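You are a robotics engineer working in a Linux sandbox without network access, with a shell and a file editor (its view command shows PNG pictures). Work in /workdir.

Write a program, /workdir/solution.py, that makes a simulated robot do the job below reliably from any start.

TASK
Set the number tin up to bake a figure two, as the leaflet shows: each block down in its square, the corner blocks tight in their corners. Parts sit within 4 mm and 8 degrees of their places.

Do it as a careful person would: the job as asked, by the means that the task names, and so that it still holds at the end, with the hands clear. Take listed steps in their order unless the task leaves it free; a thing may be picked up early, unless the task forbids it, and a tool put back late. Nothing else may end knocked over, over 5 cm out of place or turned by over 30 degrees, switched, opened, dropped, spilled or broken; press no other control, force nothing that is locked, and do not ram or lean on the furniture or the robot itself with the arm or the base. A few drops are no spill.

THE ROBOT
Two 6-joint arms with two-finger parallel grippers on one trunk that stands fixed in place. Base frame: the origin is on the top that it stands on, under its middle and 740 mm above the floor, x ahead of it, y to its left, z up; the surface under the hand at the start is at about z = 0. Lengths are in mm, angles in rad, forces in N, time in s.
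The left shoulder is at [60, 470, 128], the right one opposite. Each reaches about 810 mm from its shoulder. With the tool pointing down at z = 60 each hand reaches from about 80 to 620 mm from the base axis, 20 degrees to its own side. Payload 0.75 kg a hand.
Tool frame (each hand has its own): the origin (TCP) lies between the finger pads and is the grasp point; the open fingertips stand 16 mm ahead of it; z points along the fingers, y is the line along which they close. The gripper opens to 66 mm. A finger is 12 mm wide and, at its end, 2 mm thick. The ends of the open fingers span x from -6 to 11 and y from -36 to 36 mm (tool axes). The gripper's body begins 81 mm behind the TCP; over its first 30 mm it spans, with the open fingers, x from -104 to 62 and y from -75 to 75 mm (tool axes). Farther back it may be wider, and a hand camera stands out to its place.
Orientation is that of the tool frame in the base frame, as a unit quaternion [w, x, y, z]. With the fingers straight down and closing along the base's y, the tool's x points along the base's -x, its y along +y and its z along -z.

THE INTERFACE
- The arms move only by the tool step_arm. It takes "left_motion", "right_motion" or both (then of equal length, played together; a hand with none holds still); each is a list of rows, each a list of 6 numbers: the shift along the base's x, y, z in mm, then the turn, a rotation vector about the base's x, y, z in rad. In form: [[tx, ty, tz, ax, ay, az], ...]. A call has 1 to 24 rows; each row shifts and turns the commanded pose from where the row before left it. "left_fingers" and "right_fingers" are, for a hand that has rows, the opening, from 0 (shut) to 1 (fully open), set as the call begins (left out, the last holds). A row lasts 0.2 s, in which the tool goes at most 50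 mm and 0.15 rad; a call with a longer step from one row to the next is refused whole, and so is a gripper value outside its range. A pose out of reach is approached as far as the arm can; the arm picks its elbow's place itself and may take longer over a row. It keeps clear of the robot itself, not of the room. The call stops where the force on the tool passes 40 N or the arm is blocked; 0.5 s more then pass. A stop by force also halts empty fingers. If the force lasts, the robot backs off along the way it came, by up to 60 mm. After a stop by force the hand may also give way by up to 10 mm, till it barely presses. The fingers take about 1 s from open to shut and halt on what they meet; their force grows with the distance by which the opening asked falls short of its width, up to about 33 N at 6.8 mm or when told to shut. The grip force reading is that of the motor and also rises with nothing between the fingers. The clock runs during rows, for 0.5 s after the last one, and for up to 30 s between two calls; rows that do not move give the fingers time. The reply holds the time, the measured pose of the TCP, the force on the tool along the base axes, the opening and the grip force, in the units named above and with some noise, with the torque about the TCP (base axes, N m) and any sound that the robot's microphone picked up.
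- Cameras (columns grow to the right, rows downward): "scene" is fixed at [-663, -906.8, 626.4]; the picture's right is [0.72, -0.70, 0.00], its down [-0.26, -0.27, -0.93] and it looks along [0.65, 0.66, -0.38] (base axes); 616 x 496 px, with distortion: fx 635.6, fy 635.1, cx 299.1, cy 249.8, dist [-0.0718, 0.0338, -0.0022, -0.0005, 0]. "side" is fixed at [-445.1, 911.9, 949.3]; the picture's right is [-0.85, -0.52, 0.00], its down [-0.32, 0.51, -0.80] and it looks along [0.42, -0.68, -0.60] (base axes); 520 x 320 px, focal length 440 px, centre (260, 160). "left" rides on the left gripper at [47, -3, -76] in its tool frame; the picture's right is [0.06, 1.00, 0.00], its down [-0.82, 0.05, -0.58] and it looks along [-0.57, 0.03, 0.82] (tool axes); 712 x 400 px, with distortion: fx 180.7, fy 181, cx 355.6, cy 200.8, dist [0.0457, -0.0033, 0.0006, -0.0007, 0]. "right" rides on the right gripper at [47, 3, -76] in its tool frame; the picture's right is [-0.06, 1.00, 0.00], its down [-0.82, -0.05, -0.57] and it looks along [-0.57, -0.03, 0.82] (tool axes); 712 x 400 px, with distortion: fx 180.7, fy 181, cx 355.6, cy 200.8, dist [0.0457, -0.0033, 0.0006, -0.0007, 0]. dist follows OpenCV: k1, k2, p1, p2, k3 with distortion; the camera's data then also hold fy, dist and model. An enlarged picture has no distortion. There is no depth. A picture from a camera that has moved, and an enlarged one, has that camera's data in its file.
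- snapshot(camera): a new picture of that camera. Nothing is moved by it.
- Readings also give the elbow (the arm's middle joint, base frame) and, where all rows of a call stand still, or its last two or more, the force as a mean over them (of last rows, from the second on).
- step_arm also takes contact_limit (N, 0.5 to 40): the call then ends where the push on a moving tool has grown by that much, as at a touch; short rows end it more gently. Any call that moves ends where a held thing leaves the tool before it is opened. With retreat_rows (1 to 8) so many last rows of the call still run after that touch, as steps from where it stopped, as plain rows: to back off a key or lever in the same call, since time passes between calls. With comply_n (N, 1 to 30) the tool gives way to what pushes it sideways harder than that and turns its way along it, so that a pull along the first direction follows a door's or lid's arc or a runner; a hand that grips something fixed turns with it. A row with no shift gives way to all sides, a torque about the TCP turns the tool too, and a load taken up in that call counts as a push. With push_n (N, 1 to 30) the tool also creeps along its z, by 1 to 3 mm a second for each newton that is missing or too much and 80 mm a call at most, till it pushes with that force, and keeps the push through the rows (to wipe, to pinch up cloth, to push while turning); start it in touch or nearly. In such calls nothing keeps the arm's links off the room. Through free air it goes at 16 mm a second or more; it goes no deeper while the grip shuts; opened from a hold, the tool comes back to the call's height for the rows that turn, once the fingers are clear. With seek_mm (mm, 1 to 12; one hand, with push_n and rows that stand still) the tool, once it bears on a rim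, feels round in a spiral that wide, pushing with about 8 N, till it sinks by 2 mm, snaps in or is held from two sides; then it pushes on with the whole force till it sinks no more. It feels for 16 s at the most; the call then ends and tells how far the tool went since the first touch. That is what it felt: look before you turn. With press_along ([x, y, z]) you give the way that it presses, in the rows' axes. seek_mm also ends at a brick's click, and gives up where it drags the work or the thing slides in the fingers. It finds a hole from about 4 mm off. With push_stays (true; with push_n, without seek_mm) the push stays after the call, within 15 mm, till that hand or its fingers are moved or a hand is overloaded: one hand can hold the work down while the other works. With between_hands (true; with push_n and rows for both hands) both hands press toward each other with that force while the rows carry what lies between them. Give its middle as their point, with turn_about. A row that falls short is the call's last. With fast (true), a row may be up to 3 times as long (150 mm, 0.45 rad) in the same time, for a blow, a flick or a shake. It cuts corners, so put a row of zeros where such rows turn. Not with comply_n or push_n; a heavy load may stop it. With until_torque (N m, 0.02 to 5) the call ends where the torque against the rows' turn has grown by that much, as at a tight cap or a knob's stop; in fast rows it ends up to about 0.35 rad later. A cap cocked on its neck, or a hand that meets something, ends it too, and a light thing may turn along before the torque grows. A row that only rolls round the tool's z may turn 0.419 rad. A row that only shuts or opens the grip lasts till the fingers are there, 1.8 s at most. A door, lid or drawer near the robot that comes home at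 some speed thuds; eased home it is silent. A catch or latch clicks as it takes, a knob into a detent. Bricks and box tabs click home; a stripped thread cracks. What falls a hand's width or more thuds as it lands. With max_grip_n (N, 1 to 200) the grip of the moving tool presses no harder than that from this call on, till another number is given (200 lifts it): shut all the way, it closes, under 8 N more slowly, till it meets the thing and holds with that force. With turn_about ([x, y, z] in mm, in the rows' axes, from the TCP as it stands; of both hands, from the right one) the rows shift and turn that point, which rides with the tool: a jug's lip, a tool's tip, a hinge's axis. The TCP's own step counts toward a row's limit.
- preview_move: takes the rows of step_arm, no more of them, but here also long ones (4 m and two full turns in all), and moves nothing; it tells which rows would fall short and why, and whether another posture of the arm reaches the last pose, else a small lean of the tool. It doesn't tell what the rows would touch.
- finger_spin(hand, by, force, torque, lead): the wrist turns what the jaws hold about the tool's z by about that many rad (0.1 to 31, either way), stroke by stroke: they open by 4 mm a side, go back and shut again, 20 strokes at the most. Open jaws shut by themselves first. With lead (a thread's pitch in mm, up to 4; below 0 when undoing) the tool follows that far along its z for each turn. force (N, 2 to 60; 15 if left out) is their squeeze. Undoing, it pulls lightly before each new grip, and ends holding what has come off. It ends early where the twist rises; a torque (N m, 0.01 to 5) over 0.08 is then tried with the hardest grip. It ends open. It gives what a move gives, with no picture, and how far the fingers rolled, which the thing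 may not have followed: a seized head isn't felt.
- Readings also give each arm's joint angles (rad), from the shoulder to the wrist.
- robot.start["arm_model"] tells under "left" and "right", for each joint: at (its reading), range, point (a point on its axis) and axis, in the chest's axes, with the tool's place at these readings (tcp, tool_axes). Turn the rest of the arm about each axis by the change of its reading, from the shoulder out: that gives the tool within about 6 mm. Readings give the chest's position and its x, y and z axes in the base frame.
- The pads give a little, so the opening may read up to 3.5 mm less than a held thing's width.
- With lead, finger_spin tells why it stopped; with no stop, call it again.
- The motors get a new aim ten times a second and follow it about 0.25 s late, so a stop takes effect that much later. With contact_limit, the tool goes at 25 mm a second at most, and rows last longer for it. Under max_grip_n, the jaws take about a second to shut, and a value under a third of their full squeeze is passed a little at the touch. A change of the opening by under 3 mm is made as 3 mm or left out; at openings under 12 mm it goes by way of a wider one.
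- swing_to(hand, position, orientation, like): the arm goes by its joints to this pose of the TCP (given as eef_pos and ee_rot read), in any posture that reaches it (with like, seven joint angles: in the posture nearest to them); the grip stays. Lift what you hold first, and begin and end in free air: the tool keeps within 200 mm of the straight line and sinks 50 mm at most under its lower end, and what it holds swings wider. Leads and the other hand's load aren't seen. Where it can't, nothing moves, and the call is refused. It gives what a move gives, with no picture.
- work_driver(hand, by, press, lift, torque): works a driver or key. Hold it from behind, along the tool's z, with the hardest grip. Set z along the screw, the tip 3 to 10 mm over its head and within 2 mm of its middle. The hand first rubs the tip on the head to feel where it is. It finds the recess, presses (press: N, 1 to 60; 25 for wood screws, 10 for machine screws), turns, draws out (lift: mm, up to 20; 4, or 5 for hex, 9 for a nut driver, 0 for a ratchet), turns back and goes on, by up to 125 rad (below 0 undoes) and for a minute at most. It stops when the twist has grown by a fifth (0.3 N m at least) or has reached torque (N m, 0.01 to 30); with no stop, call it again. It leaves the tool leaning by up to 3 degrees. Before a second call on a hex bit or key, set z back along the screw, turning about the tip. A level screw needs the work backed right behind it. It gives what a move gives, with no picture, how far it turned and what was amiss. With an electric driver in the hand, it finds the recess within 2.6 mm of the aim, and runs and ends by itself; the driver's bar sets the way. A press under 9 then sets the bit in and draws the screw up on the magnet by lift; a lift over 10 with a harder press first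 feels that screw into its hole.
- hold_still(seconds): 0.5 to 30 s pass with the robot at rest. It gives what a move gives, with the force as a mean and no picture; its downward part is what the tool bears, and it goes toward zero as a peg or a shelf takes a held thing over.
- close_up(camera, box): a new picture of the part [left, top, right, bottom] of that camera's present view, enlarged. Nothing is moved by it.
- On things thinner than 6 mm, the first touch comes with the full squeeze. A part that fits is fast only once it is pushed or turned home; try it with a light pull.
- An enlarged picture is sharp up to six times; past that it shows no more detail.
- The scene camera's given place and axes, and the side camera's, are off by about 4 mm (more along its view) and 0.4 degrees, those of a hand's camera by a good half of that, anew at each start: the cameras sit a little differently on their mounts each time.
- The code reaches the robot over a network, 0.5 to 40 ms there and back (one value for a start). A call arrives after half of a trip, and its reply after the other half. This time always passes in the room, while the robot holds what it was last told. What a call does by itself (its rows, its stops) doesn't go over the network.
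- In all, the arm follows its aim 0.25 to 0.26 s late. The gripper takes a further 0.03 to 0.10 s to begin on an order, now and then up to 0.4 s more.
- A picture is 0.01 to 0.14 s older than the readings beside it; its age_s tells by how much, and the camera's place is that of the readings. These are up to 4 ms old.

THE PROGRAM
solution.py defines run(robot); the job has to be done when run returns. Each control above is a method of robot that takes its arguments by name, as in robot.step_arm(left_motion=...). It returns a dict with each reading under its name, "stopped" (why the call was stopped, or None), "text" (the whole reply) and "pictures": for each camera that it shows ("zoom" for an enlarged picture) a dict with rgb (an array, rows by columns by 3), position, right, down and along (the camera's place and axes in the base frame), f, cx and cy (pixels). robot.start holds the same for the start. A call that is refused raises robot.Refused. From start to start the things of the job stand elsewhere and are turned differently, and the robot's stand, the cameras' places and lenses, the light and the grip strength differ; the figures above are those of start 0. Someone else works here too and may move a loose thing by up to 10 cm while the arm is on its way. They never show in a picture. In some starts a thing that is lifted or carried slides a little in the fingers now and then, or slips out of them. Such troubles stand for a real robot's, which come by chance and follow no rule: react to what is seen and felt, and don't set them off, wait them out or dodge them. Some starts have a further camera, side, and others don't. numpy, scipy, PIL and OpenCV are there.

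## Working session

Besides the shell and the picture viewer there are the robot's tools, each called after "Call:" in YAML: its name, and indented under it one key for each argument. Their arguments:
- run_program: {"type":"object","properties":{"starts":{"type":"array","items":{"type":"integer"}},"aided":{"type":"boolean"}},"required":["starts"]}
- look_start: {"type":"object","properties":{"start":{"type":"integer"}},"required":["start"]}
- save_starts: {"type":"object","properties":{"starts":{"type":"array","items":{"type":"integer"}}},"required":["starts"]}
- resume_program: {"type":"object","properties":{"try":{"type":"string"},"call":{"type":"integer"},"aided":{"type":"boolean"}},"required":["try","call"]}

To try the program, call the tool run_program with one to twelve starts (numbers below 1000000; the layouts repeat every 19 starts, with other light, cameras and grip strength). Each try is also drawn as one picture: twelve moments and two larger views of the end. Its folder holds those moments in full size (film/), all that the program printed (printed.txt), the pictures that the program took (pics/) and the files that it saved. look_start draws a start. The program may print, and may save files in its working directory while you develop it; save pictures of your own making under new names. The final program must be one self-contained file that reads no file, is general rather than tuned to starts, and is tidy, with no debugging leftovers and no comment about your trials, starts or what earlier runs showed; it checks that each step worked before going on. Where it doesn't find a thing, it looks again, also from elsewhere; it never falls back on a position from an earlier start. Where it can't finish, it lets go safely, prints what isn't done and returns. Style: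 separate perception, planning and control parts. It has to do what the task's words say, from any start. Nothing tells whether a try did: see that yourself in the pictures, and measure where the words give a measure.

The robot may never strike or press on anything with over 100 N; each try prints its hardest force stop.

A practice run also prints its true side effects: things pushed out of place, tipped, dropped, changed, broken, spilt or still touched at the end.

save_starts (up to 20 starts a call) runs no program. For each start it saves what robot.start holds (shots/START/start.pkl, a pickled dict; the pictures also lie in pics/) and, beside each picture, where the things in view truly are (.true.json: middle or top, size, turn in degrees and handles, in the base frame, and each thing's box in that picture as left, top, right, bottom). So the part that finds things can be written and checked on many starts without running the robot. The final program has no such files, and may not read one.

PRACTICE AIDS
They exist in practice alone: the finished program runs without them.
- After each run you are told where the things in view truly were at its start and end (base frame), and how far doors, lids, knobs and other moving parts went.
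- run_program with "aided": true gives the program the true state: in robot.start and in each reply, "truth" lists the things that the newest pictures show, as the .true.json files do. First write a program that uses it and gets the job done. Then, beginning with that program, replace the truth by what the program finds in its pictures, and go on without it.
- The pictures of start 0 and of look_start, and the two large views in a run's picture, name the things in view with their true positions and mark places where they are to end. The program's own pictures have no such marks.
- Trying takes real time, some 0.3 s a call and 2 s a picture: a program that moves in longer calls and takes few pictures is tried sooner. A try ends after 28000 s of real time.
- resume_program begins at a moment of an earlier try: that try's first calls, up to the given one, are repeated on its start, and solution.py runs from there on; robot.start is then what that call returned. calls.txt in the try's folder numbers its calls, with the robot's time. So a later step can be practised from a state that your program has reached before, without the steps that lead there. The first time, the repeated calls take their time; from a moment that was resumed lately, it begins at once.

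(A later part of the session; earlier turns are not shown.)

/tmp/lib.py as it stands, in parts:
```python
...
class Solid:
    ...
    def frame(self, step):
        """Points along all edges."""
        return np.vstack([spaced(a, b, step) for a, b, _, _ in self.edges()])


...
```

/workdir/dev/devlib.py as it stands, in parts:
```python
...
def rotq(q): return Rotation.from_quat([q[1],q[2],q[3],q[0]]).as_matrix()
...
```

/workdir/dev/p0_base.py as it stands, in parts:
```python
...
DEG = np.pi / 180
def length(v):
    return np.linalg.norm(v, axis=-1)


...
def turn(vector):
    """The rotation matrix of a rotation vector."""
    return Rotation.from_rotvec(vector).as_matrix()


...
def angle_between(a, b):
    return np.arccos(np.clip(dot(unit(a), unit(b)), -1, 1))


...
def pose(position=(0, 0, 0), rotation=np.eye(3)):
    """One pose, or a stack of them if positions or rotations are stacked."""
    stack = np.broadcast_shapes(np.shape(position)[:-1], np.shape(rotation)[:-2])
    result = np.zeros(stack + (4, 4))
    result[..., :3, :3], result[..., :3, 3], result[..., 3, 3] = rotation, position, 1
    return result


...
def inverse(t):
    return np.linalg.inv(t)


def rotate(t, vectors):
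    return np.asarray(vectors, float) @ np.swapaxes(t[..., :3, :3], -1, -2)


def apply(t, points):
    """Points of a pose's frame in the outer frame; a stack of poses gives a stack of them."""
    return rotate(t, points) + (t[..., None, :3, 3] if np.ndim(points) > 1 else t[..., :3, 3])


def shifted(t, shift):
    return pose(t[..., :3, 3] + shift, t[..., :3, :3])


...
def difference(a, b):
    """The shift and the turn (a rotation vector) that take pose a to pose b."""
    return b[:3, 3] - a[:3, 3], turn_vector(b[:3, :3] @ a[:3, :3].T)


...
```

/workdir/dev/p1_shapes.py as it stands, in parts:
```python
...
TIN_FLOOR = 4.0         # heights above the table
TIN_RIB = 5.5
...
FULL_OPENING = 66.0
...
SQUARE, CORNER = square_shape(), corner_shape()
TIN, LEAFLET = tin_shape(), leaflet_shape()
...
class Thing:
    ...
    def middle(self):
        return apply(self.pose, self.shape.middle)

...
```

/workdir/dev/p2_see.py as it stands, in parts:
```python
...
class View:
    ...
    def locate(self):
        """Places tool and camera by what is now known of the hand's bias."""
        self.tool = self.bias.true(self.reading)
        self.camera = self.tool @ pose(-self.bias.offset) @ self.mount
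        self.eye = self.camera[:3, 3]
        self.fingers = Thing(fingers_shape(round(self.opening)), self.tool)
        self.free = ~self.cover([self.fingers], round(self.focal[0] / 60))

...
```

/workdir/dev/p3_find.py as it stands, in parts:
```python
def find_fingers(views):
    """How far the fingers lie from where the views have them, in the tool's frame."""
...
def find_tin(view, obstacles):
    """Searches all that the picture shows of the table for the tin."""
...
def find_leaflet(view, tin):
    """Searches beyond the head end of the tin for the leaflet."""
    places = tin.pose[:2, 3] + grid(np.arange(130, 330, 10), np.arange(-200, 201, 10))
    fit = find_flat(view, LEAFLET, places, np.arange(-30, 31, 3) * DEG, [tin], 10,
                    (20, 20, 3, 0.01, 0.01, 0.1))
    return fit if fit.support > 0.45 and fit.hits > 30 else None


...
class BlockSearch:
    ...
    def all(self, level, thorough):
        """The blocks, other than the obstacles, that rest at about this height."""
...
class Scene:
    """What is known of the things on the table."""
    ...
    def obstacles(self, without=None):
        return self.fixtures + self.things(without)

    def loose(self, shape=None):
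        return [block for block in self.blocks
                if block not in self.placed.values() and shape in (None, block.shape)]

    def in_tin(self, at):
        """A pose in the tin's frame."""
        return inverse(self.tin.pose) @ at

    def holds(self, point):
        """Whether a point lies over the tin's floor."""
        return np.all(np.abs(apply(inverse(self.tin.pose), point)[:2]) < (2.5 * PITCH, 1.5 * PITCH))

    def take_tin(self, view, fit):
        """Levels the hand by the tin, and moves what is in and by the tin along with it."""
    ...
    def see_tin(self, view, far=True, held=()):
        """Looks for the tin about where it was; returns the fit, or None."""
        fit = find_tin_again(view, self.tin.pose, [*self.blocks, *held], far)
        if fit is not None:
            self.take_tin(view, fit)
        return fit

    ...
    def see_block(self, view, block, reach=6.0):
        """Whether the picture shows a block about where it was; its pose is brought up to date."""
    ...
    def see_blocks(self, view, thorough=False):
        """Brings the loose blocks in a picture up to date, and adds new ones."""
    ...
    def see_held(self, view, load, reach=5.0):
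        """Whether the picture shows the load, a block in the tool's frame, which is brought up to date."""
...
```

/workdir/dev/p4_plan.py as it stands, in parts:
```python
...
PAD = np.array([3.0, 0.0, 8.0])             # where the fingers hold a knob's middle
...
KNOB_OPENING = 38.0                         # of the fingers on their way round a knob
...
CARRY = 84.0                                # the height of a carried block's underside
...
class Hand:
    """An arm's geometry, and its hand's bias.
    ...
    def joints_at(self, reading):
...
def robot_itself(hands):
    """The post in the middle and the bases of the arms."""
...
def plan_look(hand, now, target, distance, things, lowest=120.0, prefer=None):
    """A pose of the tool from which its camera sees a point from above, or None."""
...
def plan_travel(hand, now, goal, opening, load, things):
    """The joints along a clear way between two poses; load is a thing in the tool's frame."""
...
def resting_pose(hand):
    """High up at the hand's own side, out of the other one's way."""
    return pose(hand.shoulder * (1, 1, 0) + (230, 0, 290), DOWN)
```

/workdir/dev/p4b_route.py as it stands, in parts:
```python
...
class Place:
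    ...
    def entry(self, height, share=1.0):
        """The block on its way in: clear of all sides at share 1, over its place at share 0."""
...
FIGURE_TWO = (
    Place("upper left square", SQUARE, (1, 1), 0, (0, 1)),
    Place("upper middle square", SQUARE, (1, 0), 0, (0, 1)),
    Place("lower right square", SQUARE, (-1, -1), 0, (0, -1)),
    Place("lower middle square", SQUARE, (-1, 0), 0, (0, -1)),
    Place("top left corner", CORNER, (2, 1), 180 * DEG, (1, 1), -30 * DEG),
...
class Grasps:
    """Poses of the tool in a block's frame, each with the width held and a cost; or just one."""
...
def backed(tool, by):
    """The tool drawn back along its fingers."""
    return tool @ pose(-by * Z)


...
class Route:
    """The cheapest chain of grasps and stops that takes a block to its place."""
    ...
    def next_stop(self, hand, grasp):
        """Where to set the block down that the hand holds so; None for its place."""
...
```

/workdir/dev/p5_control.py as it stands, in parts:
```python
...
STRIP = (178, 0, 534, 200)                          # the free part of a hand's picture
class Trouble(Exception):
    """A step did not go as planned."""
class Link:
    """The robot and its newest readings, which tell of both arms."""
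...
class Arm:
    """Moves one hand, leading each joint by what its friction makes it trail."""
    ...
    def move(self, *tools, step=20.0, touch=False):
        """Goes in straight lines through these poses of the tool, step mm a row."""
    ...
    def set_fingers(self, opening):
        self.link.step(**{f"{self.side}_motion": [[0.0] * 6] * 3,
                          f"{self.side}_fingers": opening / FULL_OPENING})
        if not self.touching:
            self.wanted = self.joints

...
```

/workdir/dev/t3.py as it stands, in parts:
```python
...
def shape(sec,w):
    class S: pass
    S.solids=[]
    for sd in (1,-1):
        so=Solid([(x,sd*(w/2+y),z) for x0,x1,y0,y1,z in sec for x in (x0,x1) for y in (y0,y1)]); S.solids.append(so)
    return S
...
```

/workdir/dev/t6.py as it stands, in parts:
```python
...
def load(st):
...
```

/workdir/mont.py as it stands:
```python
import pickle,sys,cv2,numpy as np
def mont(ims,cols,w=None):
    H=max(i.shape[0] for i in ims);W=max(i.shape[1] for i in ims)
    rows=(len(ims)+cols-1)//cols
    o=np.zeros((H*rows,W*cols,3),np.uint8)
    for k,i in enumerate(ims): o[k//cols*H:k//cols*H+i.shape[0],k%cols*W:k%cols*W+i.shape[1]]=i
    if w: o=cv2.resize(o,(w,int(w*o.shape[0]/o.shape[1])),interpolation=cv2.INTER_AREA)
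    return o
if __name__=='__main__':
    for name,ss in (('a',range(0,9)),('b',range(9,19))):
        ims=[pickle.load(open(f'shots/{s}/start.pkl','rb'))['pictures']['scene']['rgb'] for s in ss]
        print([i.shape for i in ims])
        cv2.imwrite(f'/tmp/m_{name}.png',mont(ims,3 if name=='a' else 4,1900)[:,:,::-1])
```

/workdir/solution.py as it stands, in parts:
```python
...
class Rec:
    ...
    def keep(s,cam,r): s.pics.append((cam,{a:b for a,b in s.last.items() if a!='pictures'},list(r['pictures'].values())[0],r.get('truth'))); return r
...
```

```bash
cd /workdir/dev; cat > p6_job.py <<'E'


# ======================================================================================
# The job
# ======================================================================================

class Job:
    def __init__(self, robot):
        link, start = Link(robot), robot.start
        self.hands = [Hand(side, start["arm_model"][side], np.array(start["chest position"]))
                      for side in ("left", "right")]
        self.arms = {hand: Arm(link, hand) for hand in self.hands}
        self.scene = Scene(robot_itself(self.hands))

    def travel(self, arm, tool):
        way = plan_travel(arm.hand, arm.aim, tool, arm.opening, arm.load, self.scene.obstacles())
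        if way is None:
            raise Trouble(f"the {arm.side} arm has no clear way")
        arm.travel(way)

    def rest(self, arm):
        if length(arm.tool[:3, 3] - resting_pose(arm.hand)[:3, 3]) > 40:
            self.travel(arm, resting_pose(arm.hand))

    def go(self, arm, tool):
        """Takes one hand to a pose, after the other one has made way."""
        for other in self.arms.values():
            if other is not arm:
                self.rest(other)
        self.travel(arm, tool)

    def look_at(self, arm, target, distance, lowest, prefer=None, box=STRIP):
        tool = plan_look(arm.hand, arm.tool, np.asarray(target, float), distance,
                         self.scene.obstacles(), lowest, prefer)
        if tool is None:
            raise Trouble(f"the {arm.side} hand cannot get a view of {np.round(target)}")
        self.go(arm, tool)
        return arm.look(box)

    def survey(self, arm):
        scene, out = self.scene, arm.hand.outward
        views = [self.look_at(arm, 280 * X + y * out, 370, 270, out) for y in (370, 200, 40)]
        arm.white = np.median([view.white for view in views], 0)
        arm.hand.bias.offset += find_fingers(views)
        views[-1].locate()
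        fit = find_tin(views[-1], [])
        if fit is None:
            raise Trouble("no tin")
        scene.take_tin(views[-1], fit)
        if scene.leaflet is None:
            view = self.look_at(arm, scene.tin.pose[:3, 3] + 230 * X + 40 * out, 400, 285, -X, None)
            fit = find_leaflet(view, scene.tin)
            print("leaflet", fit and (fit.pose[:3, 3].round(), fit.hits, fit.support))  #dev
            if fit is not None:
                scene.leaflet = Thing(LEAFLET, fit.pose)
        for view in views[::-1]:
            view.locate()
            scene.see_blocks(view)

    def find_again(self, arm, block):
        self.scene.see_blocks(arm.look())
        if block not in self.scene.blocks:
            raise Trouble(f"the {block.shape.name} is no longer where it was")

    def pick(self, arm, block, grasp):
        scene = self.scene
        arm.set_fingers(float(grasp.openings))
        self.go(arm, backed(block.pose @ grasp.tools, 70))
        for back in (25, 0):
            self.find_again(arm, block)
            arm.move(backed(block.pose @ grasp.tools, back))
        for _ in range(3):
            self.find_again(arm, block)
            miss = apply(inverse(arm.tool) @ block.pose @ grasp.tools, PAD) - PAD
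            print("   grasp miss", miss.round(1))  #dev
            if np.all(np.abs(miss) < (1.5, 2.0, 2.0)):
                break
            arm.move(block.pose @ grasp.tools)
        arm.set_fingers(0)
        print("   width", arm.opening)  #dev
        if abs(arm.opening - grasp.widths + 1) > 4:
            raise Trouble(f"the fingers missed the {block.shape.name}")
        scene.blocks.remove(block)
        arm.load = Thing(block.shape, inverse(arm.tool) @ block.pose)
        arm.move(shifted(arm.tool, Z * (CARRY - block.lowest)))
        scene.see_held(arm.look(), arm.load)

    def holding_at(self, arm, at):
        """The tool's pose that has the held block at a pose in the tin's frame."""
        return self.scene.tin.pose @ at @ inverse(arm.load.pose)

    def sight(self, arm, far=False):
        """Looks at the held block and the tin; returns the block's pose in the tin's frame."""
        view = arm.look()
        if not self.scene.see_held(view, arm.load):
            raise Trouble("the held block is not to be seen")
        if self.scene.see_tin(view, far, [Thing(arm.load.shape, view.tool @ arm.load.pose)]) is None:
            raise Trouble("the tin is not where it was")
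        return self.scene.in_tin(view.tool @ arm.load.pose)

    def insert(self, arm, place):
        def bring(*poses, **how):
            arm.move(*(self.holding_at(arm, at) for at in poses), **how)

        def show(what, aim, far=False):
            at = self.sight(arm, far)
            shift, spin = difference(aim, at)
            print(f"   {what}: off aim {shift.round(1)} {(spin / DEG).round(1)}; off place {place.miss(at)[0].round(1)} force {arm.link.readings[arm.side + '_contact_force']}")  #dev
            return at, shift, spin

        self.go(arm, self.holding_at(arm, place.entry(CARRY)))
        show("high", place.entry(CARRY), True)
        bring(place.entry(58))
        show("rim", place.entry(58))
        bring(place.entry(50), place.entry(16))
        show("low", place.entry(16))
        bring(*(place.entry(10 + 6 * share, share) for share in (0.75, 0.5, 0.25, 0)), step=4)
        for _ in range(3):
            at, shift, spin = show("over", place.entry(10, 0))
            if length(shift[:2]) < 0.8:
                break
            bring(place.entry(10, 0))
        bring(place.entry(TIN_FLOOR - 3, 0), step=3, touch=True)
        show("down", place.entry(TIN_FLOOR, 0))
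        if place.shape is CORNER:
            arm.move(shifted(arm.aim, rotate(self.scene.tin.pose, (*place.home, 0)) * 3), step=2, touch=True)
            show("home", place.pose)
        block = self.release(arm)
        view = arm.look()
        self.scene.see_block(view, block, 3)
        self.scene.see_tin(view, False)
        shift, spin = place.miss(self.scene.in_tin(block.pose))
        print("   released", shift.round(1), (spin / DEG).round(1))  #dev
        self.scene.placed[place] = block

    def release(self, arm):
        block = Thing(arm.load.shape, arm.tool @ arm.load.pose)
        arm.set_fingers(KNOB_OPENING if arm.opening < 25 else FULL_OPENING)
        arm.load = None
        self.scene.blocks.append(block)
        arm.move(backed(arm.tool, 45))
        return block

    def park(self, arm, at):
        scene = self.scene
        if scene.holds(at[:3, 3]):
            at = scene.in_tin(at)
            self.go(arm, self.holding_at(arm, shifted(at, (CARRY - TIN_RIB) * Z)))
            self.sight(arm, True)
            arm.move(*(self.holding_at(arm, shifted(at, height * Z)) for height in (55, 12)))
            self.sight(arm)
            tool = self.holding_at(arm, shifted(at, -1.5 * Z))
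        else:
            tool = at @ inverse(arm.load.pose)
            self.go(arm, shifted(tool, CARRY * Z))
            arm.move(shifted(tool, 12 * Z))
        arm.move(tool, step=4, touch=True)
        self.release(arm)

    def advance(self, place):
        routes = [Route(self.hands, self.scene, block, place) for block in self.scene.loose(place.shape)]
        (cost, hand, grasp, twin), route = min(((route.start(False), route) for route in routes), key=lambda o: o[0][0])
        if cost > Route.STOP_COST + 2:
            cost, hand, grasp, twin = route.start(True)
        print(f"{place.name}: {hand.side} cost {cost:.1f} width {grasp.widths} tilt {angle_between(grasp.tools[:3, 2], -Z) / DEG:.0f} from {route.block.middle.round()}")  #dev
        arm, route.block.pose = self.arms[hand], twin
        self.pick(arm, route.block, grasp)
        stop = route.next_stop(hand, Grasps(inverse(arm.load.pose), grasp.widths, grasp.costs))
        if stop is None:
            self.insert(arm, place)
        else:
            self.park(arm, stop)

    def run(self):
        for hand in self.hands[::-1]:
            self.survey(self.arms[hand])
        for _ in range(14):
            place = next((place for place in FIGURE_TWO if place not in self.scene.placed), None)
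            if place is None:
                break
            try:
                self.advance(place)
            except Trouble as trouble:
                print("TROUBLE", trouble)
                for arm in self.arms.values():
                    if arm.load is not None:
                        return
                    if arm.tool[2, 3] < 140:
                        arm.set_fingers(KNOB_OPENING)
                        arm.move(backed(arm.tool, 70))
                        self.scene.see_blocks(self.look_at(arm, arm.tool[:3, 3] * (1, 1, 0), 300, 150))
        for arm in self.arms.values():
            self.rest(arm)


def run(robot):
    Job(robot).run()
E
cat > z_dev.py <<'E'


import pickle, time, traceback
class Rec:
    def __init__(s,robot): s.r=robot; s.start=robot.start; s.Refused=robot.Refused; s.last=robot.start; s.moves=[]; s.n=0
    def step_arm(s,**k):
        s.last=s.r.step_arm(**k); s.n+=1; s.moves.append((s.n,k,{a:b for a,b in s.last.items() if a!='pictures'})); return s.last
    def snapshot(s,**k): s.n+=1; s.pic=s.r.snapshot(**k); return s.pic
    def close_up(s,**k): s.n+=1; s.pic=s.r.close_up(**k); return s.pic
LOOKS=[]
_look=Arm.look
def look(arm,*a,**k):
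    v=_look(arm,*a,**k); r=arm.link.robot; sc=JOB.scene; b=arm.hand.bias
    pic=dict(list(r.pic['pictures'].values())[0]); del pic['rgb']
    nm={SQUARE:'S',CORNER:'C',TIN:'T',LEAFLET:'L'}
    LOOKS.append(dict(n=r.n,side=arm.side,pic=pic,reading=v.reading,opening=v.opening,white=v.white,bias=(b.sag.copy(),b.rise,b.offset.copy()),
        things=[(nm[t.shape],t.pose.copy(),t in sc.placed.values()) for t in sc.things()],load=arm.load and (nm[arm.load.shape],arm.load.pose.copy()),truth=r.pic.get('truth')))
    print(f'    [pic {r.n}]'); return v
Arm.look=look
def run(robot):
    global JOB
    import builtins
    robot=Rec(robot); out=open('log.txt','w'); keep=builtins.print; t0=time.time()
    def pr(*a):
        keep(*a,file=out); out.flush()
        if str(a[0]).startswith(('TROUBLE','Not done')): keep(*a)
    globals()['print']=pr
    np.set_printoptions(suppress=True)
    try:
        JOB=Job(robot); JOB.run()
    except Exception: keep(traceback.format_exc()[-900:]); pr(traceback.format_exc())
    keep('calls',robot.n,'looks',len(LOOKS),'real s',round(time.time()-t0))
    pickle.dump((LOOKS,robot.moves),open('log.pkl','wb'))
E
cat > build.sh <<'E'
#!/bin/sh
# build.sh: development build;  build.sh final: without the development lines
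cd /workdir/dev
P="p0_base.py p1_shapes.py p2_see.py p3_find.py p4_plan.py p4b_route.py p5_control.py p6_job.py"
if [ "$1" = final ]; then cat $P | grep -v '#dev$' > ../solution.py; else cat $P ${1:-z_dev.py} > ../solution.py; fi
python -m py_compile ../solution.py && wc -l ../solution.py
E
chmod +x build.sh; ./build.sh
```

```text
1625 ../solution.py
```

Call:
run_program:
  starts: [12]
  aided: true

```text
start 12: the program ran to its end; ended at 285 s after 157 calls; force stops 0; side effects: nt corner3 is still touched; picture: runs/010_start12/film.png
truly, at the start (base frame, mm): number tin middle [268.0, 9.0, 25.0], turned -90.0 degrees; square tin block middle [219.0, 355.0, 41.0], turned 69.0 degrees; square tin block middle [195.0, 255.0, 41.0], turned 14.0 degrees; square tin block middle [300.0, 314.0, 41.0], turned 145.0 degrees; square tin block middle [317.0, 157.0, 41.0], turned 34.0 degrees; corner tin block middle [183.0, -158.0, 41.0], turned 177.0 degrees; corner tin block middle [188.0, -334.0, 33.0], turned 78.0 degrees; corner tin block middle [384.0, -167.0, 41.0], turned -85.0 degrees; corner tin block middle [377.0, -307.0, 41.0], turned -85.0 degrees; number tin leaflet middle [525.0, 8.0, 133.0], turned -90.0 degrees; corner block board middle [280.0, -205.0, 4.0], turned -90.0 degrees; square block board middle [266.0, 254.0, 4.0], turned -103.0 degrees
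truly, at the end (base frame, mm): number tin middle [268.0, 9.0, 25.0], turned -90.0 degrees; square tin block middle [319.0, 61.0, 37.0], turned 180.0 degrees; square tin block middle [216.0, 11.0, 38.0], turned 179.0 degrees; square tin block middle [319.0, 9.0, 37.0], turned 179.0 degrees; square tin block middle [216.0, -43.0, 38.0], turned 0.0 degrees; corner tin block middle [183.0, -158.0, 41.0], turned 177.0 degrees; corner tin block middle [188.0, -334.0, 33.0], turned 78.0 degrees; corner tin block middle [384.0, -167.0, 41.0], turned -85.0 degrees; corner tin block middle [373.0, 57.0, 56.0], turned -179.0 degrees; number tin leaflet middle [525.0, 8.0, 133.0], turned -90.0 degrees; square block board middle [266.0, 254.0, 4.0], turned -103.0 degrees; corner block board middle [280.0, -205.0, 4.0], turned -90.0 degrees
TROUBLE the tin is not where it was
calls 157 looks 66 real s 502
```

```bash
cd /workdir/runs/010_start12; cut -c1-170 log.txt | grep -v '^    \[pic' | head -150; wc -l /workdir/dev/p*.py | tail -1
```

```text
leaflet (array([421.,   8.,   2.]), 75, 0.7653061224489796)
      new square [314. 161.  29.] tilt 1
      new corner [ 383. -156.   22.] tilt 9
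      corner at [ 383. -156.   22.] worth 0.74 hits 110 moved [-8.3 -0.8  4.2] [1.7 7.5 0.7]
      new corner [ 373. -301.   31.] tilt 1
      new corner [ 192. -154.   30.] tilt 1
      corner at [ 373. -301.   31.] worth 0.20 hits 62 moved [-0.1 -4.9  4.9] [-4.1 -0.3 -0.1]
      unseen corner [ 366. -312.   26.] shown 0.78 again True
      new corner [ 192. -362.   22.] tilt 3
      corner at [ 185. -166.   24.] worth -0.05 hits 44 moved [ 5.2 -0.6  6.8] [-7.  -4.2  4. ]
      unseen corner [ 196. -145.   33.] shown 0.66 again True
      square at [314. 161.  29.] worth -0.38 hits 20 moved [ 1.5 -7.2 -2. ] [-6.6 -6.1 -4.1]
      unseen square [323. 161.  33.] shown 1.00 again True
      new square [202. 260.  33.] tilt 0
      square at [323. 161.  33.] worth 0.38 hits 28 moved [ -3.6 -11.6  -3.5] [-11.5   8.7  -0.8]
      square at [202. 260.  33.] worth 0.01 hits 61 moved [-1.8  4.5  2.3] [-0.4  4.  -0.7]
      unseen square [315. 161.  28.] shown 0.41 again True
      unseen square [194. 262.  33.] shown 0.94 again True
      new square [221. 363.  36.] tilt 0
      new square [301. 320.  34.] tilt 1
upper left square: left cost 0.2 width 15.0 tilt 0 from [221. 363.  36.]
      square at [194. 262.  33.] worth 0.65 hits 73 moved [ 3.8  6.8 17.7] [ 0.2  1.3 -0.5]
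      square at [221. 363.  36.] worth 0.34 hits 55 moved [  1.6 -11.5  -9.2] [-8.3 -2.1  0.9]
      square at [301. 320.  34.] worth 0.37 hits 43 moved [ 1.8 -6.6 11.5] [-7.8 -5.2  0.5]
      unseen square [223. 354.  35.] shown 1.00 again True
      unseen square [303. 311.  33.] shown 0.65 again True
      square at [223. 354.  35.] worth 0.92 hits 151 moved [ 1.9 -1.2  0.1] [-0.3 -0.2 -0.5]
      square at [225. 353.  35.] worth 0.88 hits 118 moved [-0.2  0.1 -0.1] [ 0.2 -0.  -0.3]
   grasp miss [-1.4  1.3  0.2]
   width 13.7
      held worth 0.69 hits 92 moved [-0.5  0.2  1. ] [-1.4 -0.6  1.1]
      held worth 0.64 hits 85 moved [ 0.4 -1.2 -0.1] [1.1 0.8 0.2]
      tin far=True hits 269 support 0.99 moved [-2.4  3.2  1.4] [ 0.  -0.1 -0.4]
   high: off aim [-3.3 -4.3 -7.2] [2.  2.1 0.1]; off place [-3.3 -8.3 72.8] force [-4.3, 6.7, -3.3]
      held worth 0.60 hits 79 moved [-0.3  1.  -0.2] [-1.2 -0.3 -1.5]
      tin far=False hits 197 support 0.99 moved [-0.4  0.3 -0.3] [-0.1 -0.1 -0.2]
   rim: off aim [ 2.9  4.9 -6.5] [ 1.5 -0.4  2.2]; off place [ 2.9  0.9 47.5] force [5.4, -8.8, -1.9]
      held worth 0.59 hits 78 moved [-1.2 -1.6  1.2] [ 1.3 -0.3 -1.2]
      tin far=False hits 105 support 0.99 moved [-0.  -0.1 -0.5] [ 0.   0.2 -0.2]
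   low: off aim [ 0.2 -1.7  7.1] [-1.5  0.3  1.3]; off place [ 0.2 -5.7 19.1] force [0.2, 0.0, 1.1]
      held worth 0.71 hits 69 moved [ 1.9  1.5 -2.5] [-1.2  0.4 -0.1]
      tin far=False hits 65 support 0.98 moved [-0.1 -0.1  0.1] [ 0.   0.1 -0.1]
   over: off aim [0.  1.2 0.6] [ 0.6 -0.8  0.1]; off place [0.  1.2 6.6] force [2.4, -4.3, -0.9]
      held worth 0.67 hits 66 moved [0.4 0.7 1.2] [-0.5  1.   1.3]
      tin far=False hits 69 support 1.00 moved [0.  0.1 0.1] [ 0.  0. -0.]
   over: off aim [-1.1 -0.1 -0.8] [ 0.8  0.1 -1.4]; off place [-1.1 -0.1  5.2] force [-2.9, 4.2, -1.7]
      held worth 0.71 hits 66 moved [-0.8 -0.3  0.2] [ 0.2 -0.9 -0.6]
      tin far=False hits 64 support 0.98 moved [-0.1 -0.  -0.4] [ 0.   0.1 -0. ]
   over: off aim [-0.3  0.9 -3.8] [ 0.1 -0.3  0.7]; off place [-0.3  0.9  2.2] force [3.8, -6.1, -1.6]
      held worth 0.76 hits 59 moved [-0.3 -0.   0.1] [ 0.  -0.  -0.7]
      tin far=False hits 59 support 0.97 moved [-0.  -0.1  0.1] [ 0.  0. -0.]
   down: off aim [-0.5  0.5 -1.6] [-0.2 -0.5  0.7]; off place [-0.5  0.5 -1.6] force [0.1, 1.2, 2.3]
      square at [325.  67.  29.] worth 0.89 hits 107 moved [ 0.  -0.5  0.3] [ 0.1  0.2 -0.5]
      tin far=False hits 148 support 0.99 moved [ 0.4 -0.1  0.1] [-0.1 -0.2  0.3]
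   released [-0.5  0.  -1.3] [-0.1 -0.2  0.3]
upper middle square: left cost 0.2 width 15.0 tilt 0 from [304. 314.  42.]
      square at [304. 314.  42.] worth -0.20 hits 51 moved [-1.9  2.  -8. ] [4.6 3.6 1.1]
      unseen square [296. 320.  34.] shown 1.00 again True
      square at [296. 320.  34.] worth 0.94 hits 129 moved [ 0.4 -1.5 -0.2] [ 0.2  0.3 -0.3]
      square at [297. 318.  34.] worth 0.87 hits 105 moved [ 0.3 -0.3  0.2] [-0.   0.1 -0.2]
   grasp miss [ 0.7 -1.1 -1.3]
   width 13.5
      held worth 0.69 hits 78 moved [0.  0.5 3.4] [ 0.4  1.4 -0.5]
      held worth 0.61 hits 69 moved [0.1 0.4 0.1] [-0.2 -0.  -0.1]
      tin far=True hits 296 support 0.92 moved [-6.8 -5.4  0.7] [0.6 0.2 0.6]
   high: off aim [ 4.2  4.6 -5.6] [ 0.5 -0.6 -0.7]; off place [ 4.2  0.6 74.4] force [-5.1, 9.1, -3.9]
      held worth 0.65 hits 74 moved [ 0.1 -0.1 -0.8] [-0. -0. -0.]
      tin far=False hits 268 support 0.92 moved [0.1 0.1 0.1] [-0.   0.  -0.1]
   rim: off aim [-0.2  2.9 -1.6] [0.5 0.3 0.5]; off place [-0.2 -1.1 52.4] force [1.1, -1.0, 0.1]
      held worth 0.63 hits 72 moved [0.1 0.4 0.4] [-0.2 -0.1  0. ]
      tin far=False hits 185 support 0.99 moved [ 0.1  0.4 -0.4] [ 0.1 -0.1 -0.2]
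   low: off aim [-1.2 -1.5  1.1] [-0.2  0.3  0.1]; off place [-1.2 -5.5 13.1] force [-0.7, 0.9, 0.5]
      held worth 0.62 hits 70 moved [-0.1  0.3 -0.1] [-0.2  0.2  0.1]
      tin far=False hits 160 support 0.98 moved [-0.1  0.3 -0. ] [ 0.   0.1 -0.1]
   over: off aim [ 2.8  1.5 -4.7] [ 0.3 -0.   0.3]; off place [2.8 1.5 1.3] force [6.0, -11.0, -0.6]
      held worth 0.67 hits 75 moved [ 0.6 -0.1  0.4] [0.1 0.6 0.2]
      tin far=False hits 171 support 0.98 moved [ 0.  -0.2 -0.1] [ 0. -0. -0.]
   over: off aim [-2.6  1.  -3.5] [-0.1  0.6 -0.3]; off place [-2.6  1.   2.5] force [4.3, -7.8, -3.1]
      held worth 0.60 hits 69 moved [0.5 0.  0.2] [-0.2  0.3 -0.3]
      tin far=False hits 175 support 0.99 moved [-0.3 -0.2 -0. ] [ 0. -0.  0.]
   over: off aim [ 0.6 -2.2  4.6] [-0.9  0.1 -0. ]; off place [ 0.6 -2.2 10.6] force [-2.4, 5.6, -3.4]
      held worth 0.63 hits 73 moved [-0.2 -0.4 -0.3] [ 0.2 -0.4  0.4]
      tin far=False hits 157 support 0.99 moved [0.5 0.  0.2] [ 0.   0.1 -0. ]
   down: off aim [-0.7  1.2 -3.4] [ 0.4 -0.3 -0.4]; off place [-0.7  1.2 -3.4] force [0.6, -0.8, -0.1]
      square at [317.   9.  27.] worth 0.78 hits 101 moved [ 0.1 -1.   2.2] [-0.8  0.2 -0.8]
      tin far=False hits 214 support 0.98 moved [-0.4  0.1  0. ] [-0.1 -0.   0.2]
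   released [-0.5  0.2 -1.2] [-0.4 -0.1 -1.2]
lower right square: left cost 0.7 width 15.0 tilt 0 from [315. 161.  28.]
      square at [315. 161.  28.] worth 0.00 hits 57 moved [  6.5   0.7 -15.2] [ 3.2 -2.9 -0.8]
      unseen square [324. 160.  33.] shown 1.00 again True
      square at [324. 160.  33.] worth 0.84 hits 115 moved [-0.2  0.5  0.2] [-0.   0.  -0.1]
      square at [324. 161.  33.] worth 0.83 hits 105 moved [-0.   0.3 -0.2] [ 0.   0.  -0.1]
   grasp miss [ 0.6 -0.   3.1]
      square at [324. 161.  33.] worth 0.85 hits 105 moved [ 0.1 -0.1  0.1] [ 0.  -0.   0.2]
   grasp miss [ 0.2 -0.6 -0.9]
   width 13.5
      held worth 0.71 hits 81 moved [-0.3  1.2  3.3] [-0.4  1.6 -0.9]
      held worth 0.68 hits 78 moved [-0.  -0.4 -2.9] [ 0.3 -1.7  0. ]
      tin far=True hits 236 support 1.00 moved [13.1 -4.4 -1.2] [-1.  -0.1  0.2]
   high: off aim [-15.3   0.9   3.1] [-0.8  1.5 -0.3]; off place [-15.3   4.9  83.1] force [-1.4, 9.1, -3.9]
      held worth 0.71 hits 81 moved [ 0.2 -0.5 -0.3] [0.1 0.  0.2]
      tin far=False hits 203 support 0.99 moved [-0.2  0.6  0.5] [ 0.1  0.1 -0.2]
   rim: off aim [ 4.7  3.4 -3. ] [0.5 0.3 0.2]; off place [ 4.7  7.4 51. ] force [-0.1, -1.5, 0.3]
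      held worth 0.59 hits 69 moved [-0.1 -0.3  0. ] [ 0.2 -0.1  0.1]
      tin far=False hits 132 support 0.92 moved [ 0.1 -0.4 -0.5] [-0.1  0.1 -0.2]
   low: off aim [-2.4  0.9  1.2] [-0.  -0.1  0. ]; off place [-2.4  4.9 13.2] force [0.7, -0.5, 0.1]
      held worth 0.67 hits 76 moved [0.  0.1 0.2] [-0.1  0.2  0.1]
      tin far=False hits 142 support 0.92 moved [-0.1 -0.2 -0.5] [-0.2  0.   0. ]
   over: off aim [ 0.8 -1.1  0.6] [ 0.1 -0.  -0.1]; off place [ 0.8 -1.1  6.6] force [-2.5, 10.1, -1.4]
      held worth 0.70 hits 80 moved [ 0.5 -1.   0.2] [1.2 0.9 0.4]
      tin far=False hits 123 support 0.92 moved [0.1 0.1 0.1] [ 0. -0. -0.]
   over: off aim [-1.7  0.9 -3.3] [ 1.6  0.7 -0. ]; off place [-1.7  0.9  2.7] force [2.9, -6.4, -0.8]
      held worth 0.66 hits 75 moved [ 0.1 -0.2 -0.1] [ 0.1 -0.  -0. ]
      tin far=False hits 132 support 1.00 moved [-0.1 -0.2  0.1] [ 0.  -0.  -0.1]
   over: off aim [ 0.5  2.5 -5.5] [0.6 0.4 0.2]; off place [0.5 2.5 0.5] force [3.4, -11.4, -1.5]
      held worth 0.67 hits 78 moved [ 3.3  1.2 -0.4] [-1.3  3.  -0. ]
      tin far=False hits 128 support 0.99 moved [ 0.1 -0.1 -0. ] [ 0.  -0.1  0.1]
   down: off aim [1.9 0.9 0. ] [ 1.3 -2.6 -0. ]; off place [1.9 0.9 0. ] force [2.1, -7.9, 4.7]
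      square at [225. -42.  30.] worth 0.89 hits 120 moved [ 0.2 -0.1  0.6] [-1.4 -1.1  0.2]
      tin far=False hits 213 support 1.00 moved [-0.2  0.4  0.5] [ 0.2 -0.1  0.2]
   released [2.1 0.8 0.6] [-0.1 -3.7  0.3]
lower middle square: left cost 1.0 width 15.0 tilt 0 from [198. 269.  51.]
      square at [198. 269.  51.] worth 0.09 hits 64 moved [-0.5 -3.2 -0.2] [-0.4  3.1 -0.5]
      unseen square [203. 260.  34.] shown 1.00 again True
      square at [203. 260.  34.] worth 0.89 hits 121 moved [ 0.4 -1.  -0.1] [-0.2 -0.1 -0.8]
      square at [203. 259.  34.] worth 0.76 hits 91 moved [ 0.2 -0.1 -0.6] [ 0.3 -0.1  0.1]
   grasp miss [-1.9  0.8  1.3]
      square at [204. 259.  33.] worth 0.82 hits 101 moved [-0.   0.   0.3] [-0.1  0.1 -0.1]
   grasp miss [ 2.1 -0.9 -1.2]
      square at [204. 259.  33.] worth 0.77 hits 88 moved [-0.3  0.  -0.5] [0.1 0.  0.1]
   grasp miss [-3.1  0.9  0. ]
   width 13.5
      held worth 0.74 hits 84 moved [0.1 0.9 2.6] [ 0.3  1.3 -0.5]
      held worth 0.68 hits 78 moved [ 0.2 -0.9 -0.7] [ 0.3 -0.4 -0. ]
      tin far=True hits 215 support 0.89 moved [-11.4   0.4   0.3] [ 0.5  0.1 -0. ]
   high: off aim [11.5  1.5 -4.9] [2.1 0.1 0.4]; off place [11.5  5.5 75.1] force [-1.2, 4.8, -1.1]
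      held worth 0.65 hits 74 moved [0.4 0.3 0.4] [-0.1  0.2 -0.1]
      tin far=False hits 160 support 0.96 moved [-0.2 -0.5  0. ] [-0.  -0.  -0.2]
   rim: off aim [-1.9  3.7 -6.8] [0.7 0.4 0.2]; off place [-1.9  7.7 47.2] force [2.7, -9.6, -0.6]
      held worth 0.65 hits 76 moved [-0.1 -0.4 -0. ] [ 0.2 -0.1 -0. ]
      tin far=False hits 112 support 0.91 moved [-0.2  0.1 -0.3] [-0.2  0.2 -0.1]
   low: off aim [0.5 0.2 4.6] [-0.2 -0.5  0.1]; off place [ 0.5  4.2 16.6] force [0.0, 0.3, 1.7]
      held worth 0.71 hits 62 moved [ 1.2 -2.1 -2.2] [1.6 0.6 0.6]
      tin far=False hits 93 support 0.91 moved [0.4 0.2 0. ] [-0.   0.1 -0. ]
   over: off aim [ 3.4 -2.9  4.8] [-1.5 -1.6 -0.4]; off place [ 3.4 -2.9 10.8] force [-1.3, 7.3, 0.2]
      held worth 0.68 hits 56 moved [-1.3  0.1 -0.4] [-0.2 -1.5  0.1]
      tin far=False hits 91 support 0.89 moved [ 0.  -0.4 -0.2] [ 0.   0.2 -0. ]
   over: off aim [-0.5  1.1  0.6] [ 1.5 -0.7 -0.3]; off place [-0.5  1.1  6.6] force [-3.5, 6.4, -1.5]
      held worth 0.73 hits 58 moved [1.1 0.3 1. ] [-0.2  1.2  0.1]
      tin far=False hits 82 support 0.88 moved [-0.3  0.  -0.2] [ 0.   0.1 -0. ]
 1592 total
```

View /workdir/runs/010_start12/film.png

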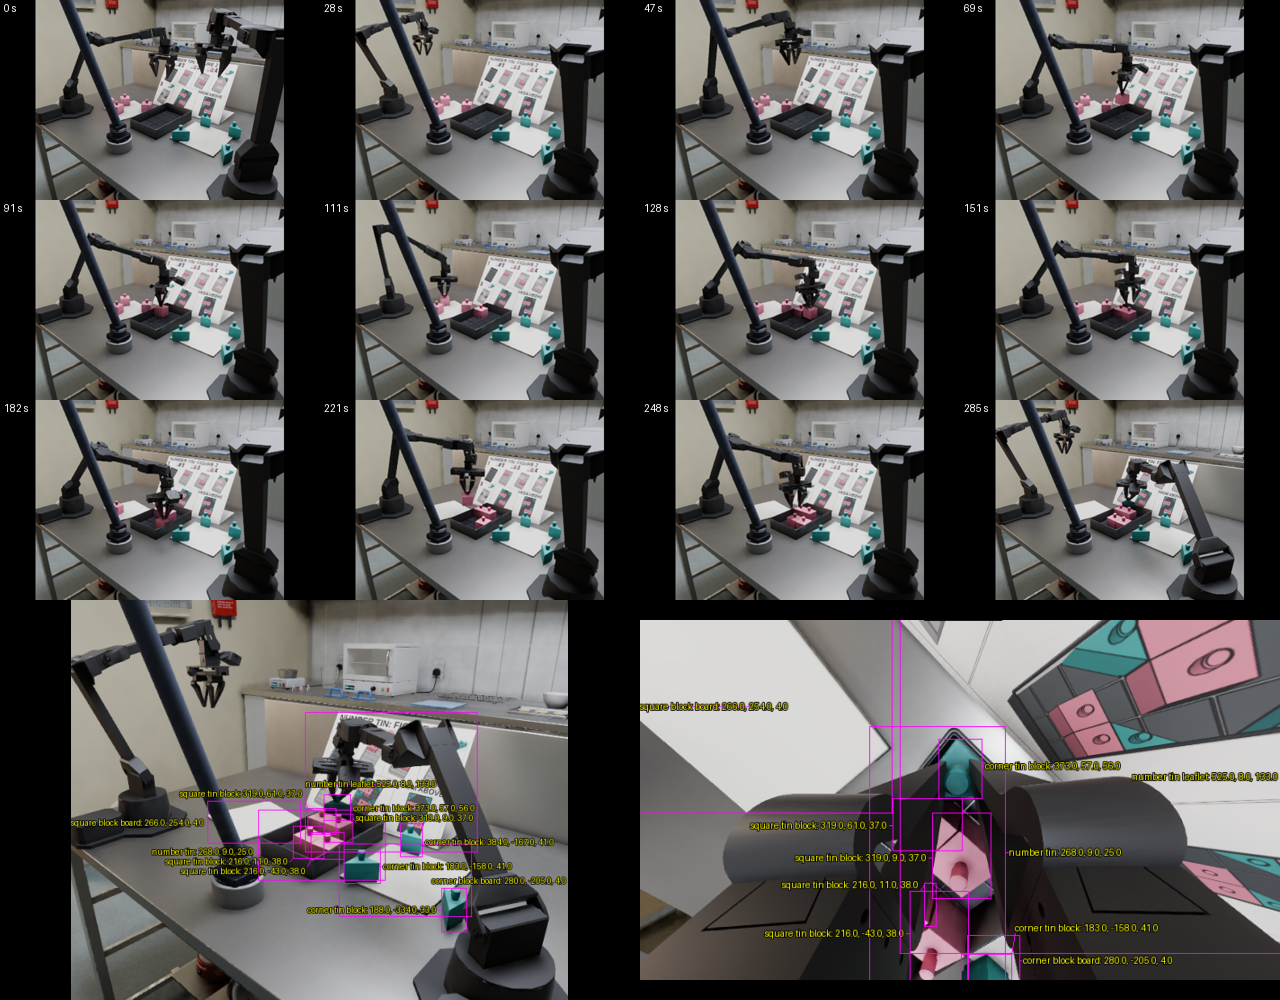

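```bash
cd /workdir/dev; cat > t11.py <<'E'
from devlib import *
def series(run,h):
    L,moves=pickle.load(open(f'../runs/{run}/log.pkl','rb'))[-2:]; st=int(run.split('start')[1])
    s=start(st%19); H=Hand(h,s['arm_model'][h],np.array(s['chest position'])); rd=lambda r:pose(r[h+'_eef_pos'],rotq(r[h+'_ee_rot']))
    C=rd(s); out=[]
    for m in moves:
        n,k,r=m if len(m)==3 else (0,*m)
        if h+'_motion' not in k: continue
        for row in k[h+'_motion']: C=pose(C[:3,3]+row[:3],turn(row[3:])@C[:3,:3])
        out.append((n,len(k[h+'_motion']),H.joints_at(C),H.joints_at(rd(r)),np.delete(r[h+'_joint angles'],2),r[h+'_contact_force'],rd(r)[:3,3]))
    return out
if __name__=='__main__':
  o=series(sys.argv[1],sys.argv[2]); a,b=int(sys.argv[3]),int(sys.argv[4])
  for p,c in zip(o,o[1:]):
    if a<=c[0]<=b: print(c[0],c[1],'dcmd',((c[2]-p[2])*1e3).round().astype(int),'dq',((c[3]-p[3])*1e3).round().astype(int),'cmd-q',((c[2]-c[3])*1e3).round().astype(int),c[6].round().astype(int))
E
python t11.py 010_start12 left 15 115; sed -n '1,4p;30,50p' ../runs/010_start12/calls.txt | cut -c1-100
```

```text
15 8 dcmd [-106  219 -275  -98  -96 -119] dq [-113  219 -272  -90  -93 -126] cmd-q [-12 -10  25  19 -39  -3] [278  81 287]
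17 3 dcmd [0 0 0 0 0 0] dq [-1  4 -7 -1  1 -1] cmd-q [-11 -14  32  21 -40  -2] [278  80 288]
18 19 dcmd [ 445 -796 1284   82 -345 1889] dq [ 435 -796 1283  105 -330 1886] cmd-q [ -1 -14  33  -2 -55   1] [214 372 149]
20 5 dcmd [ -68  140   95   20 -209  -73] dq [ -72  119  102   18 -206  -79] cmd-q [  3   7  26  -1 -59   8] [216 357  97]
22 4 dcmd [  21   49   51   -4 -114   35] dq [  20   48   51    2 -111   38] cmd-q [  3   9  26  -6 -62   5] [221 359  74]
24 3 dcmd [0 0 0 0 0 0] dq [ 0  0  2  0 -2 -1] cmd-q [  4   9  24  -6 -60   6] [220 359  74]
25 6 dcmd [   0 -141 -205   -7  318   10] dq [  14 -107 -201   -7  305   26] cmd-q [-10 -25  20  -6 -46 -10] [225 358 151]
27 24 dcmd [ -391  1075 -1274    13   287 -2365] dq [ -396  1040 -1240    -9   243 -2365] cmd-q [ -5  10 -13  16  -2 -10] [322  50 144]
29 3 dcmd [  10  -72  170   19 -155   -1] dq [  12  -40  152   13 -140    0] cmd-q [ -7 -22   5  22 -17 -11] [326  60 119]
31 5 dcmd [   0   31   97  -21 -129   36] dq [   0   -1   94  -17 -126   42] cmd-q [ -7  10   7  18 -21 -16] [323  58  91]
33 8 dcmd [ -4  -5  24  22 -18  21] dq [ -4  15  27  15 -26  16] cmd-q [ -6 -10   5  25 -13 -11] [322  61  76]
35 3 dcmd [  8  21 -22 -24   0  14] dq [  6  -1   1 -21  -4  14] cmd-q [ -5  12 -19  23  -9 -11] [322  60  76]
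37 3 dcmd [  6 -28  33  -7 -17 -24] dq [  2   1  10   2 -10 -21] cmd-q [ -1 -17   4  14 -16 -14] [323  62  73]
39 3 dcmd [  2  19 -32  -6  23  24] dq [  7  -1 -16 -12  13  18] cmd-q [ -6   2 -12  20  -7  -8] [325  61  78]
40 6 dcmd [-11  10  36  13 -31 -12] dq [ -8   0  30  12 -31  -7] cmd-q [-10  12  -6  21  -6 -13] [322  62  69]
42 3 dcmd [0 0 0 0 0 0] dq [-2  0  1  2  0 -3] cmd-q [ -7  12  -7  19  -6 -10] [321  62  69]
43 5 dcmd [ -3 -67 -95   6 128   0] dq [ -8 -36 -93   6 129  -3] cmd-q [ -3 -19  -9  20  -7  -7] [319  60 113]
45 3 dcmd [0 0 0 0 0 0] dq [ 0  0 -3  0  3  0] cmd-q [ -3 -19  -6  20 -10  -7] [319  59 114]
46 22 dcmd [  458  -637   751    -8   -91 -1312] dq [  455  -660   736    13   -87 -1313] cmd-q [  0   4  10  -1 -14  -6] [315 318 160]
48 6 dcmd [ -27   67  165   15 -204  -47] dq [ -30   36  179   16 -208  -55] cmd-q [  4  35  -5  -3 -10   2] [301 319  99]
50 4 dcmd [ 11  63  26 -12 -79  14] dq [  9  66  28  -6 -81   9] cmd-q [ 5 32 -7 -8 -9  6] [305 318  73]
52 3 dcmd [0 0 0 0 0 0] dq [-1  0  2  0 -2 -1] cmd-q [ 6 32 -8 -8 -7  7] [304 318  72]
53 6 dcmd [   0 -129 -177   -4  279   11] dq [   4  -99 -177   -2  276   16] cmd-q [  2   1  -9 -11  -4   2] [308 318 150]
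55 14 dcmd [ -483   887 -1266    14   406 -1075] dq [ -491   887 -1273    23   414 -1073] cmd-q [ 10   1  -1 -20 -12   0] [326  11 147]
57 4 dcmd [ -4   0  86 -20 -77 -20] dq [ -2   0  76 -14 -67 -24] cmd-q [  7   1   9 -25 -22   4] [323  10 124]
59 5 dcmd [  -2    5  126    0 -142    2] dq [  -3    5  122   -4 -141    0] cmd-q [  8   1  13 -21 -23   6] [322   6  85]
61 6 dcmd [ 10 -32  49  13 -35   3] dq [  7  -4  48  14 -38  -2] cmd-q [ 11 -27  14 -22 -19  11] [326  12  73]
63 3 dcmd [-11  -8  -1  -9  13   1] dq [-6 -4  1 -5 10  2] cmd-q [  7 -32  12 -26 -16  11] [321  12  75]
65 3 dcmd [ -2  20 -32  16   9  -7] dq [ -2  -5 -20   8   9  -2] cmd-q [  7  -7  -1 -18 -16   6] [323  10  83]
67 3 dcmd [-4  7 20  9  3 -5] dq [-3  3  1  7  5 -4] cmd-q [  7  -2  18 -16 -18   5] [322  11  81]
68 6 dcmd [  0  10  21   2 -36  -2] dq [  0   6  30   2 -32  -2] cmd-q [  6   2   9 -15 -22   5] [322  12  69]
70 3 dcmd [0 0 0 0 0 0] dq [ 0 -1  4  0 -5  0] cmd-q [  6   3   5 -16 -16   5] [322  12  68]
71 5 dcmd [  -2  -37 -130   -1  138   13] dq [  -3   -2 -126    3  134   12] cmd-q [  7 -32   1 -20 -13   6] [322  10 107]
73 3 dcmd [0 0 0 0 0 0] dq [ 0  0 -2  0  1  0] cmd-q [  7 -32   4 -20 -14   6] [323   9 108]
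74 24 dcmd [ 136 -354  509  -19  -88 2382] dq [ 150 -370  504  -58  -86 2397] cmd-q [ -7 -15   9  20 -15  -9] [321 125 143]
75 8 dcmd [ 23 -99 142  11 -48 549] dq [ 25 -94 130   8 -34 549] cmd-q [ -9 -21  20  22 -29  -9] [313 155 146]
77 5 dcmd [  10   17  164   18 -253   11] dq [  10   -6  171   13 -249   21] cmd-q [ -8   3  14  27 -34 -19] [319 158  98]
79 4 dcmd [  0  35  37  -8 -78 -15] dq [  1  29  35  -6 -75  -3] cmd-q [-10   9  16  25 -37 -31] [320 155  76]
81 3 dcmd [-5  6  2  9 -3  2] dq [ -1   7   5   7 -10  -6] cmd-q [-14   8  13  27 -29 -23] [321 155  72]
83 3 dcmd [0 0 0 0 0 0] dq [-3  2 -1  4  2 -5] cmd-q [-11   7  14  23 -31 -18] [320 155  72]
84 6 dcmd [   0 -100 -173  -11  245   23] dq [  -2  -71 -167   -8  244   20] cmd-q [ -9 -23   8  20 -31 -15] [320 153 149]
86 11 dcmd [-392  454 -705  -29  259  229] dq [-398  447 -728  -26  268  217] cmd-q [ -3 -16  31  17 -40  -2] [204 -38 153]
88 4 dcmd [ 19  32  60  35 -77   5] dq [ 24  33  48  28 -68  14] cmd-q [ -8 -17  42  24 -49 -12] [222 -37 121]
90 5 dcmd [ -17    9  114    3 -133  -24] dq [ -16   -2  130    5 -141  -17] cmd-q [ -9  -6  26  22 -40 -18] [215 -39  82]
92 7 dcmd [  3  29 -46  -8  -1   3] dq [  5  33 -37  -6   2   7] cmd-q [-12 -10  17  19 -44 -22] [218 -45  76]
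94 3 dcmd [  0 -24  31  -1  -8  -3] dq [ -2   0  12  -1  -8 -11] cmd-q [-10 -34  35  20 -43 -14] [216 -44  72]
96 3 dcmd [  7 -31  45   9 -45  -1] dq [  4 -21  46   2 -43   0] cmd-q [ -6 -43  34  27 -45 -16] [218 -42  70]
98 3 dcmd [-10  -8 -21   4  -2  -1] dq [ -6  -4 -13   6   2  -2] cmd-q [-10 -47  26  25 -49 -15] [217 -45  76]
99 6 dcmd [  8  19  49  -8 -29  -1] dq [  1  -8  38  -4 -40   0] cmd-q [ -3 -21  37  20 -38 -15] [216 -44  69]
101 3 dcmd [0 0 0 0 0 0] dq [ 0 -1  1  0 -2  0] cmd-q [ -3 -20  36  20 -36 -15] [216 -44  69]
102 5 dcmd [  -8  -58 -106   -3  122   14] dq [  -1  -34 -104   -3  138    9] cmd-q [-10 -44  34  20 -51 -10] [215 -43 118]
104 3 dcmd [0 0 0 0 0 0] dq [ 0 -4  5 -1 -5  0] cmd-q [-10 -39  29  21 -46 -10] [215 -43 119]
105 14 dcmd [ 289 -956 1139  -20  -98 -242] dq [ 299 -983 1139  -19 -106 -219] cmd-q [-20 -12  29  20 -39 -34] [199 264 172]
107 6 dcmd [ -36  136  152   26 -267  -47] dq [ -40  109  158   21 -265  -53] cmd-q [-16  14  23  25 -41 -28] [197 254  99]
109 4 dcmd [  14   50   47   -8 -101   28] dq [ 12  41  52  -6 -98  33] cmd-q [-14  23  18  24 -44 -33] [198 256  74]
111 3 dcmd [-13  12 -25  16   0 -27] dq [-10  21 -13  11  -4 -28] cmd-q [-17  14   6  29 -40 -32] [200 251  72]
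113 3 dcmd [ 10 -29  24 -11  11  22] dq [ 11 -21  18  -9   1  27] cmd-q [-17   5  12  26 -30 -37] [198 257  73]
115 3 dcmd [-13  30 -30  12   4 -26] dq [-12  16 -17  11   4 -28] cmd-q [-18  20  -1  27 -31 -35] [199 252  73]
1 4.0 s step_arm
2 8.6 s step_arm
3 8.6 s close_up
4 11.2 s step_arm
30 73.5 s close_up
31 77.7 s step_arm
32 77.7 s close_up
33 82.4 s step_arm
34 82.4 s close_up
35 83.7 s step_arm
36 83.7 s close_up
37 87.4 s step_arm
38 87.5 s close_up
39 91.2 s step_arm
40 93.0 s step_arm
41 93.0 s close_up
42 97.0 s step_arm
43 98.6 s step_arm
44 98.6 s close_up
45 100.4 s step_arm
46 105.3 s step_arm
47 105.3 s close_up
48 107.9 s step_arm
49 108.0 s close_up
50 109.4 s step_arm
```

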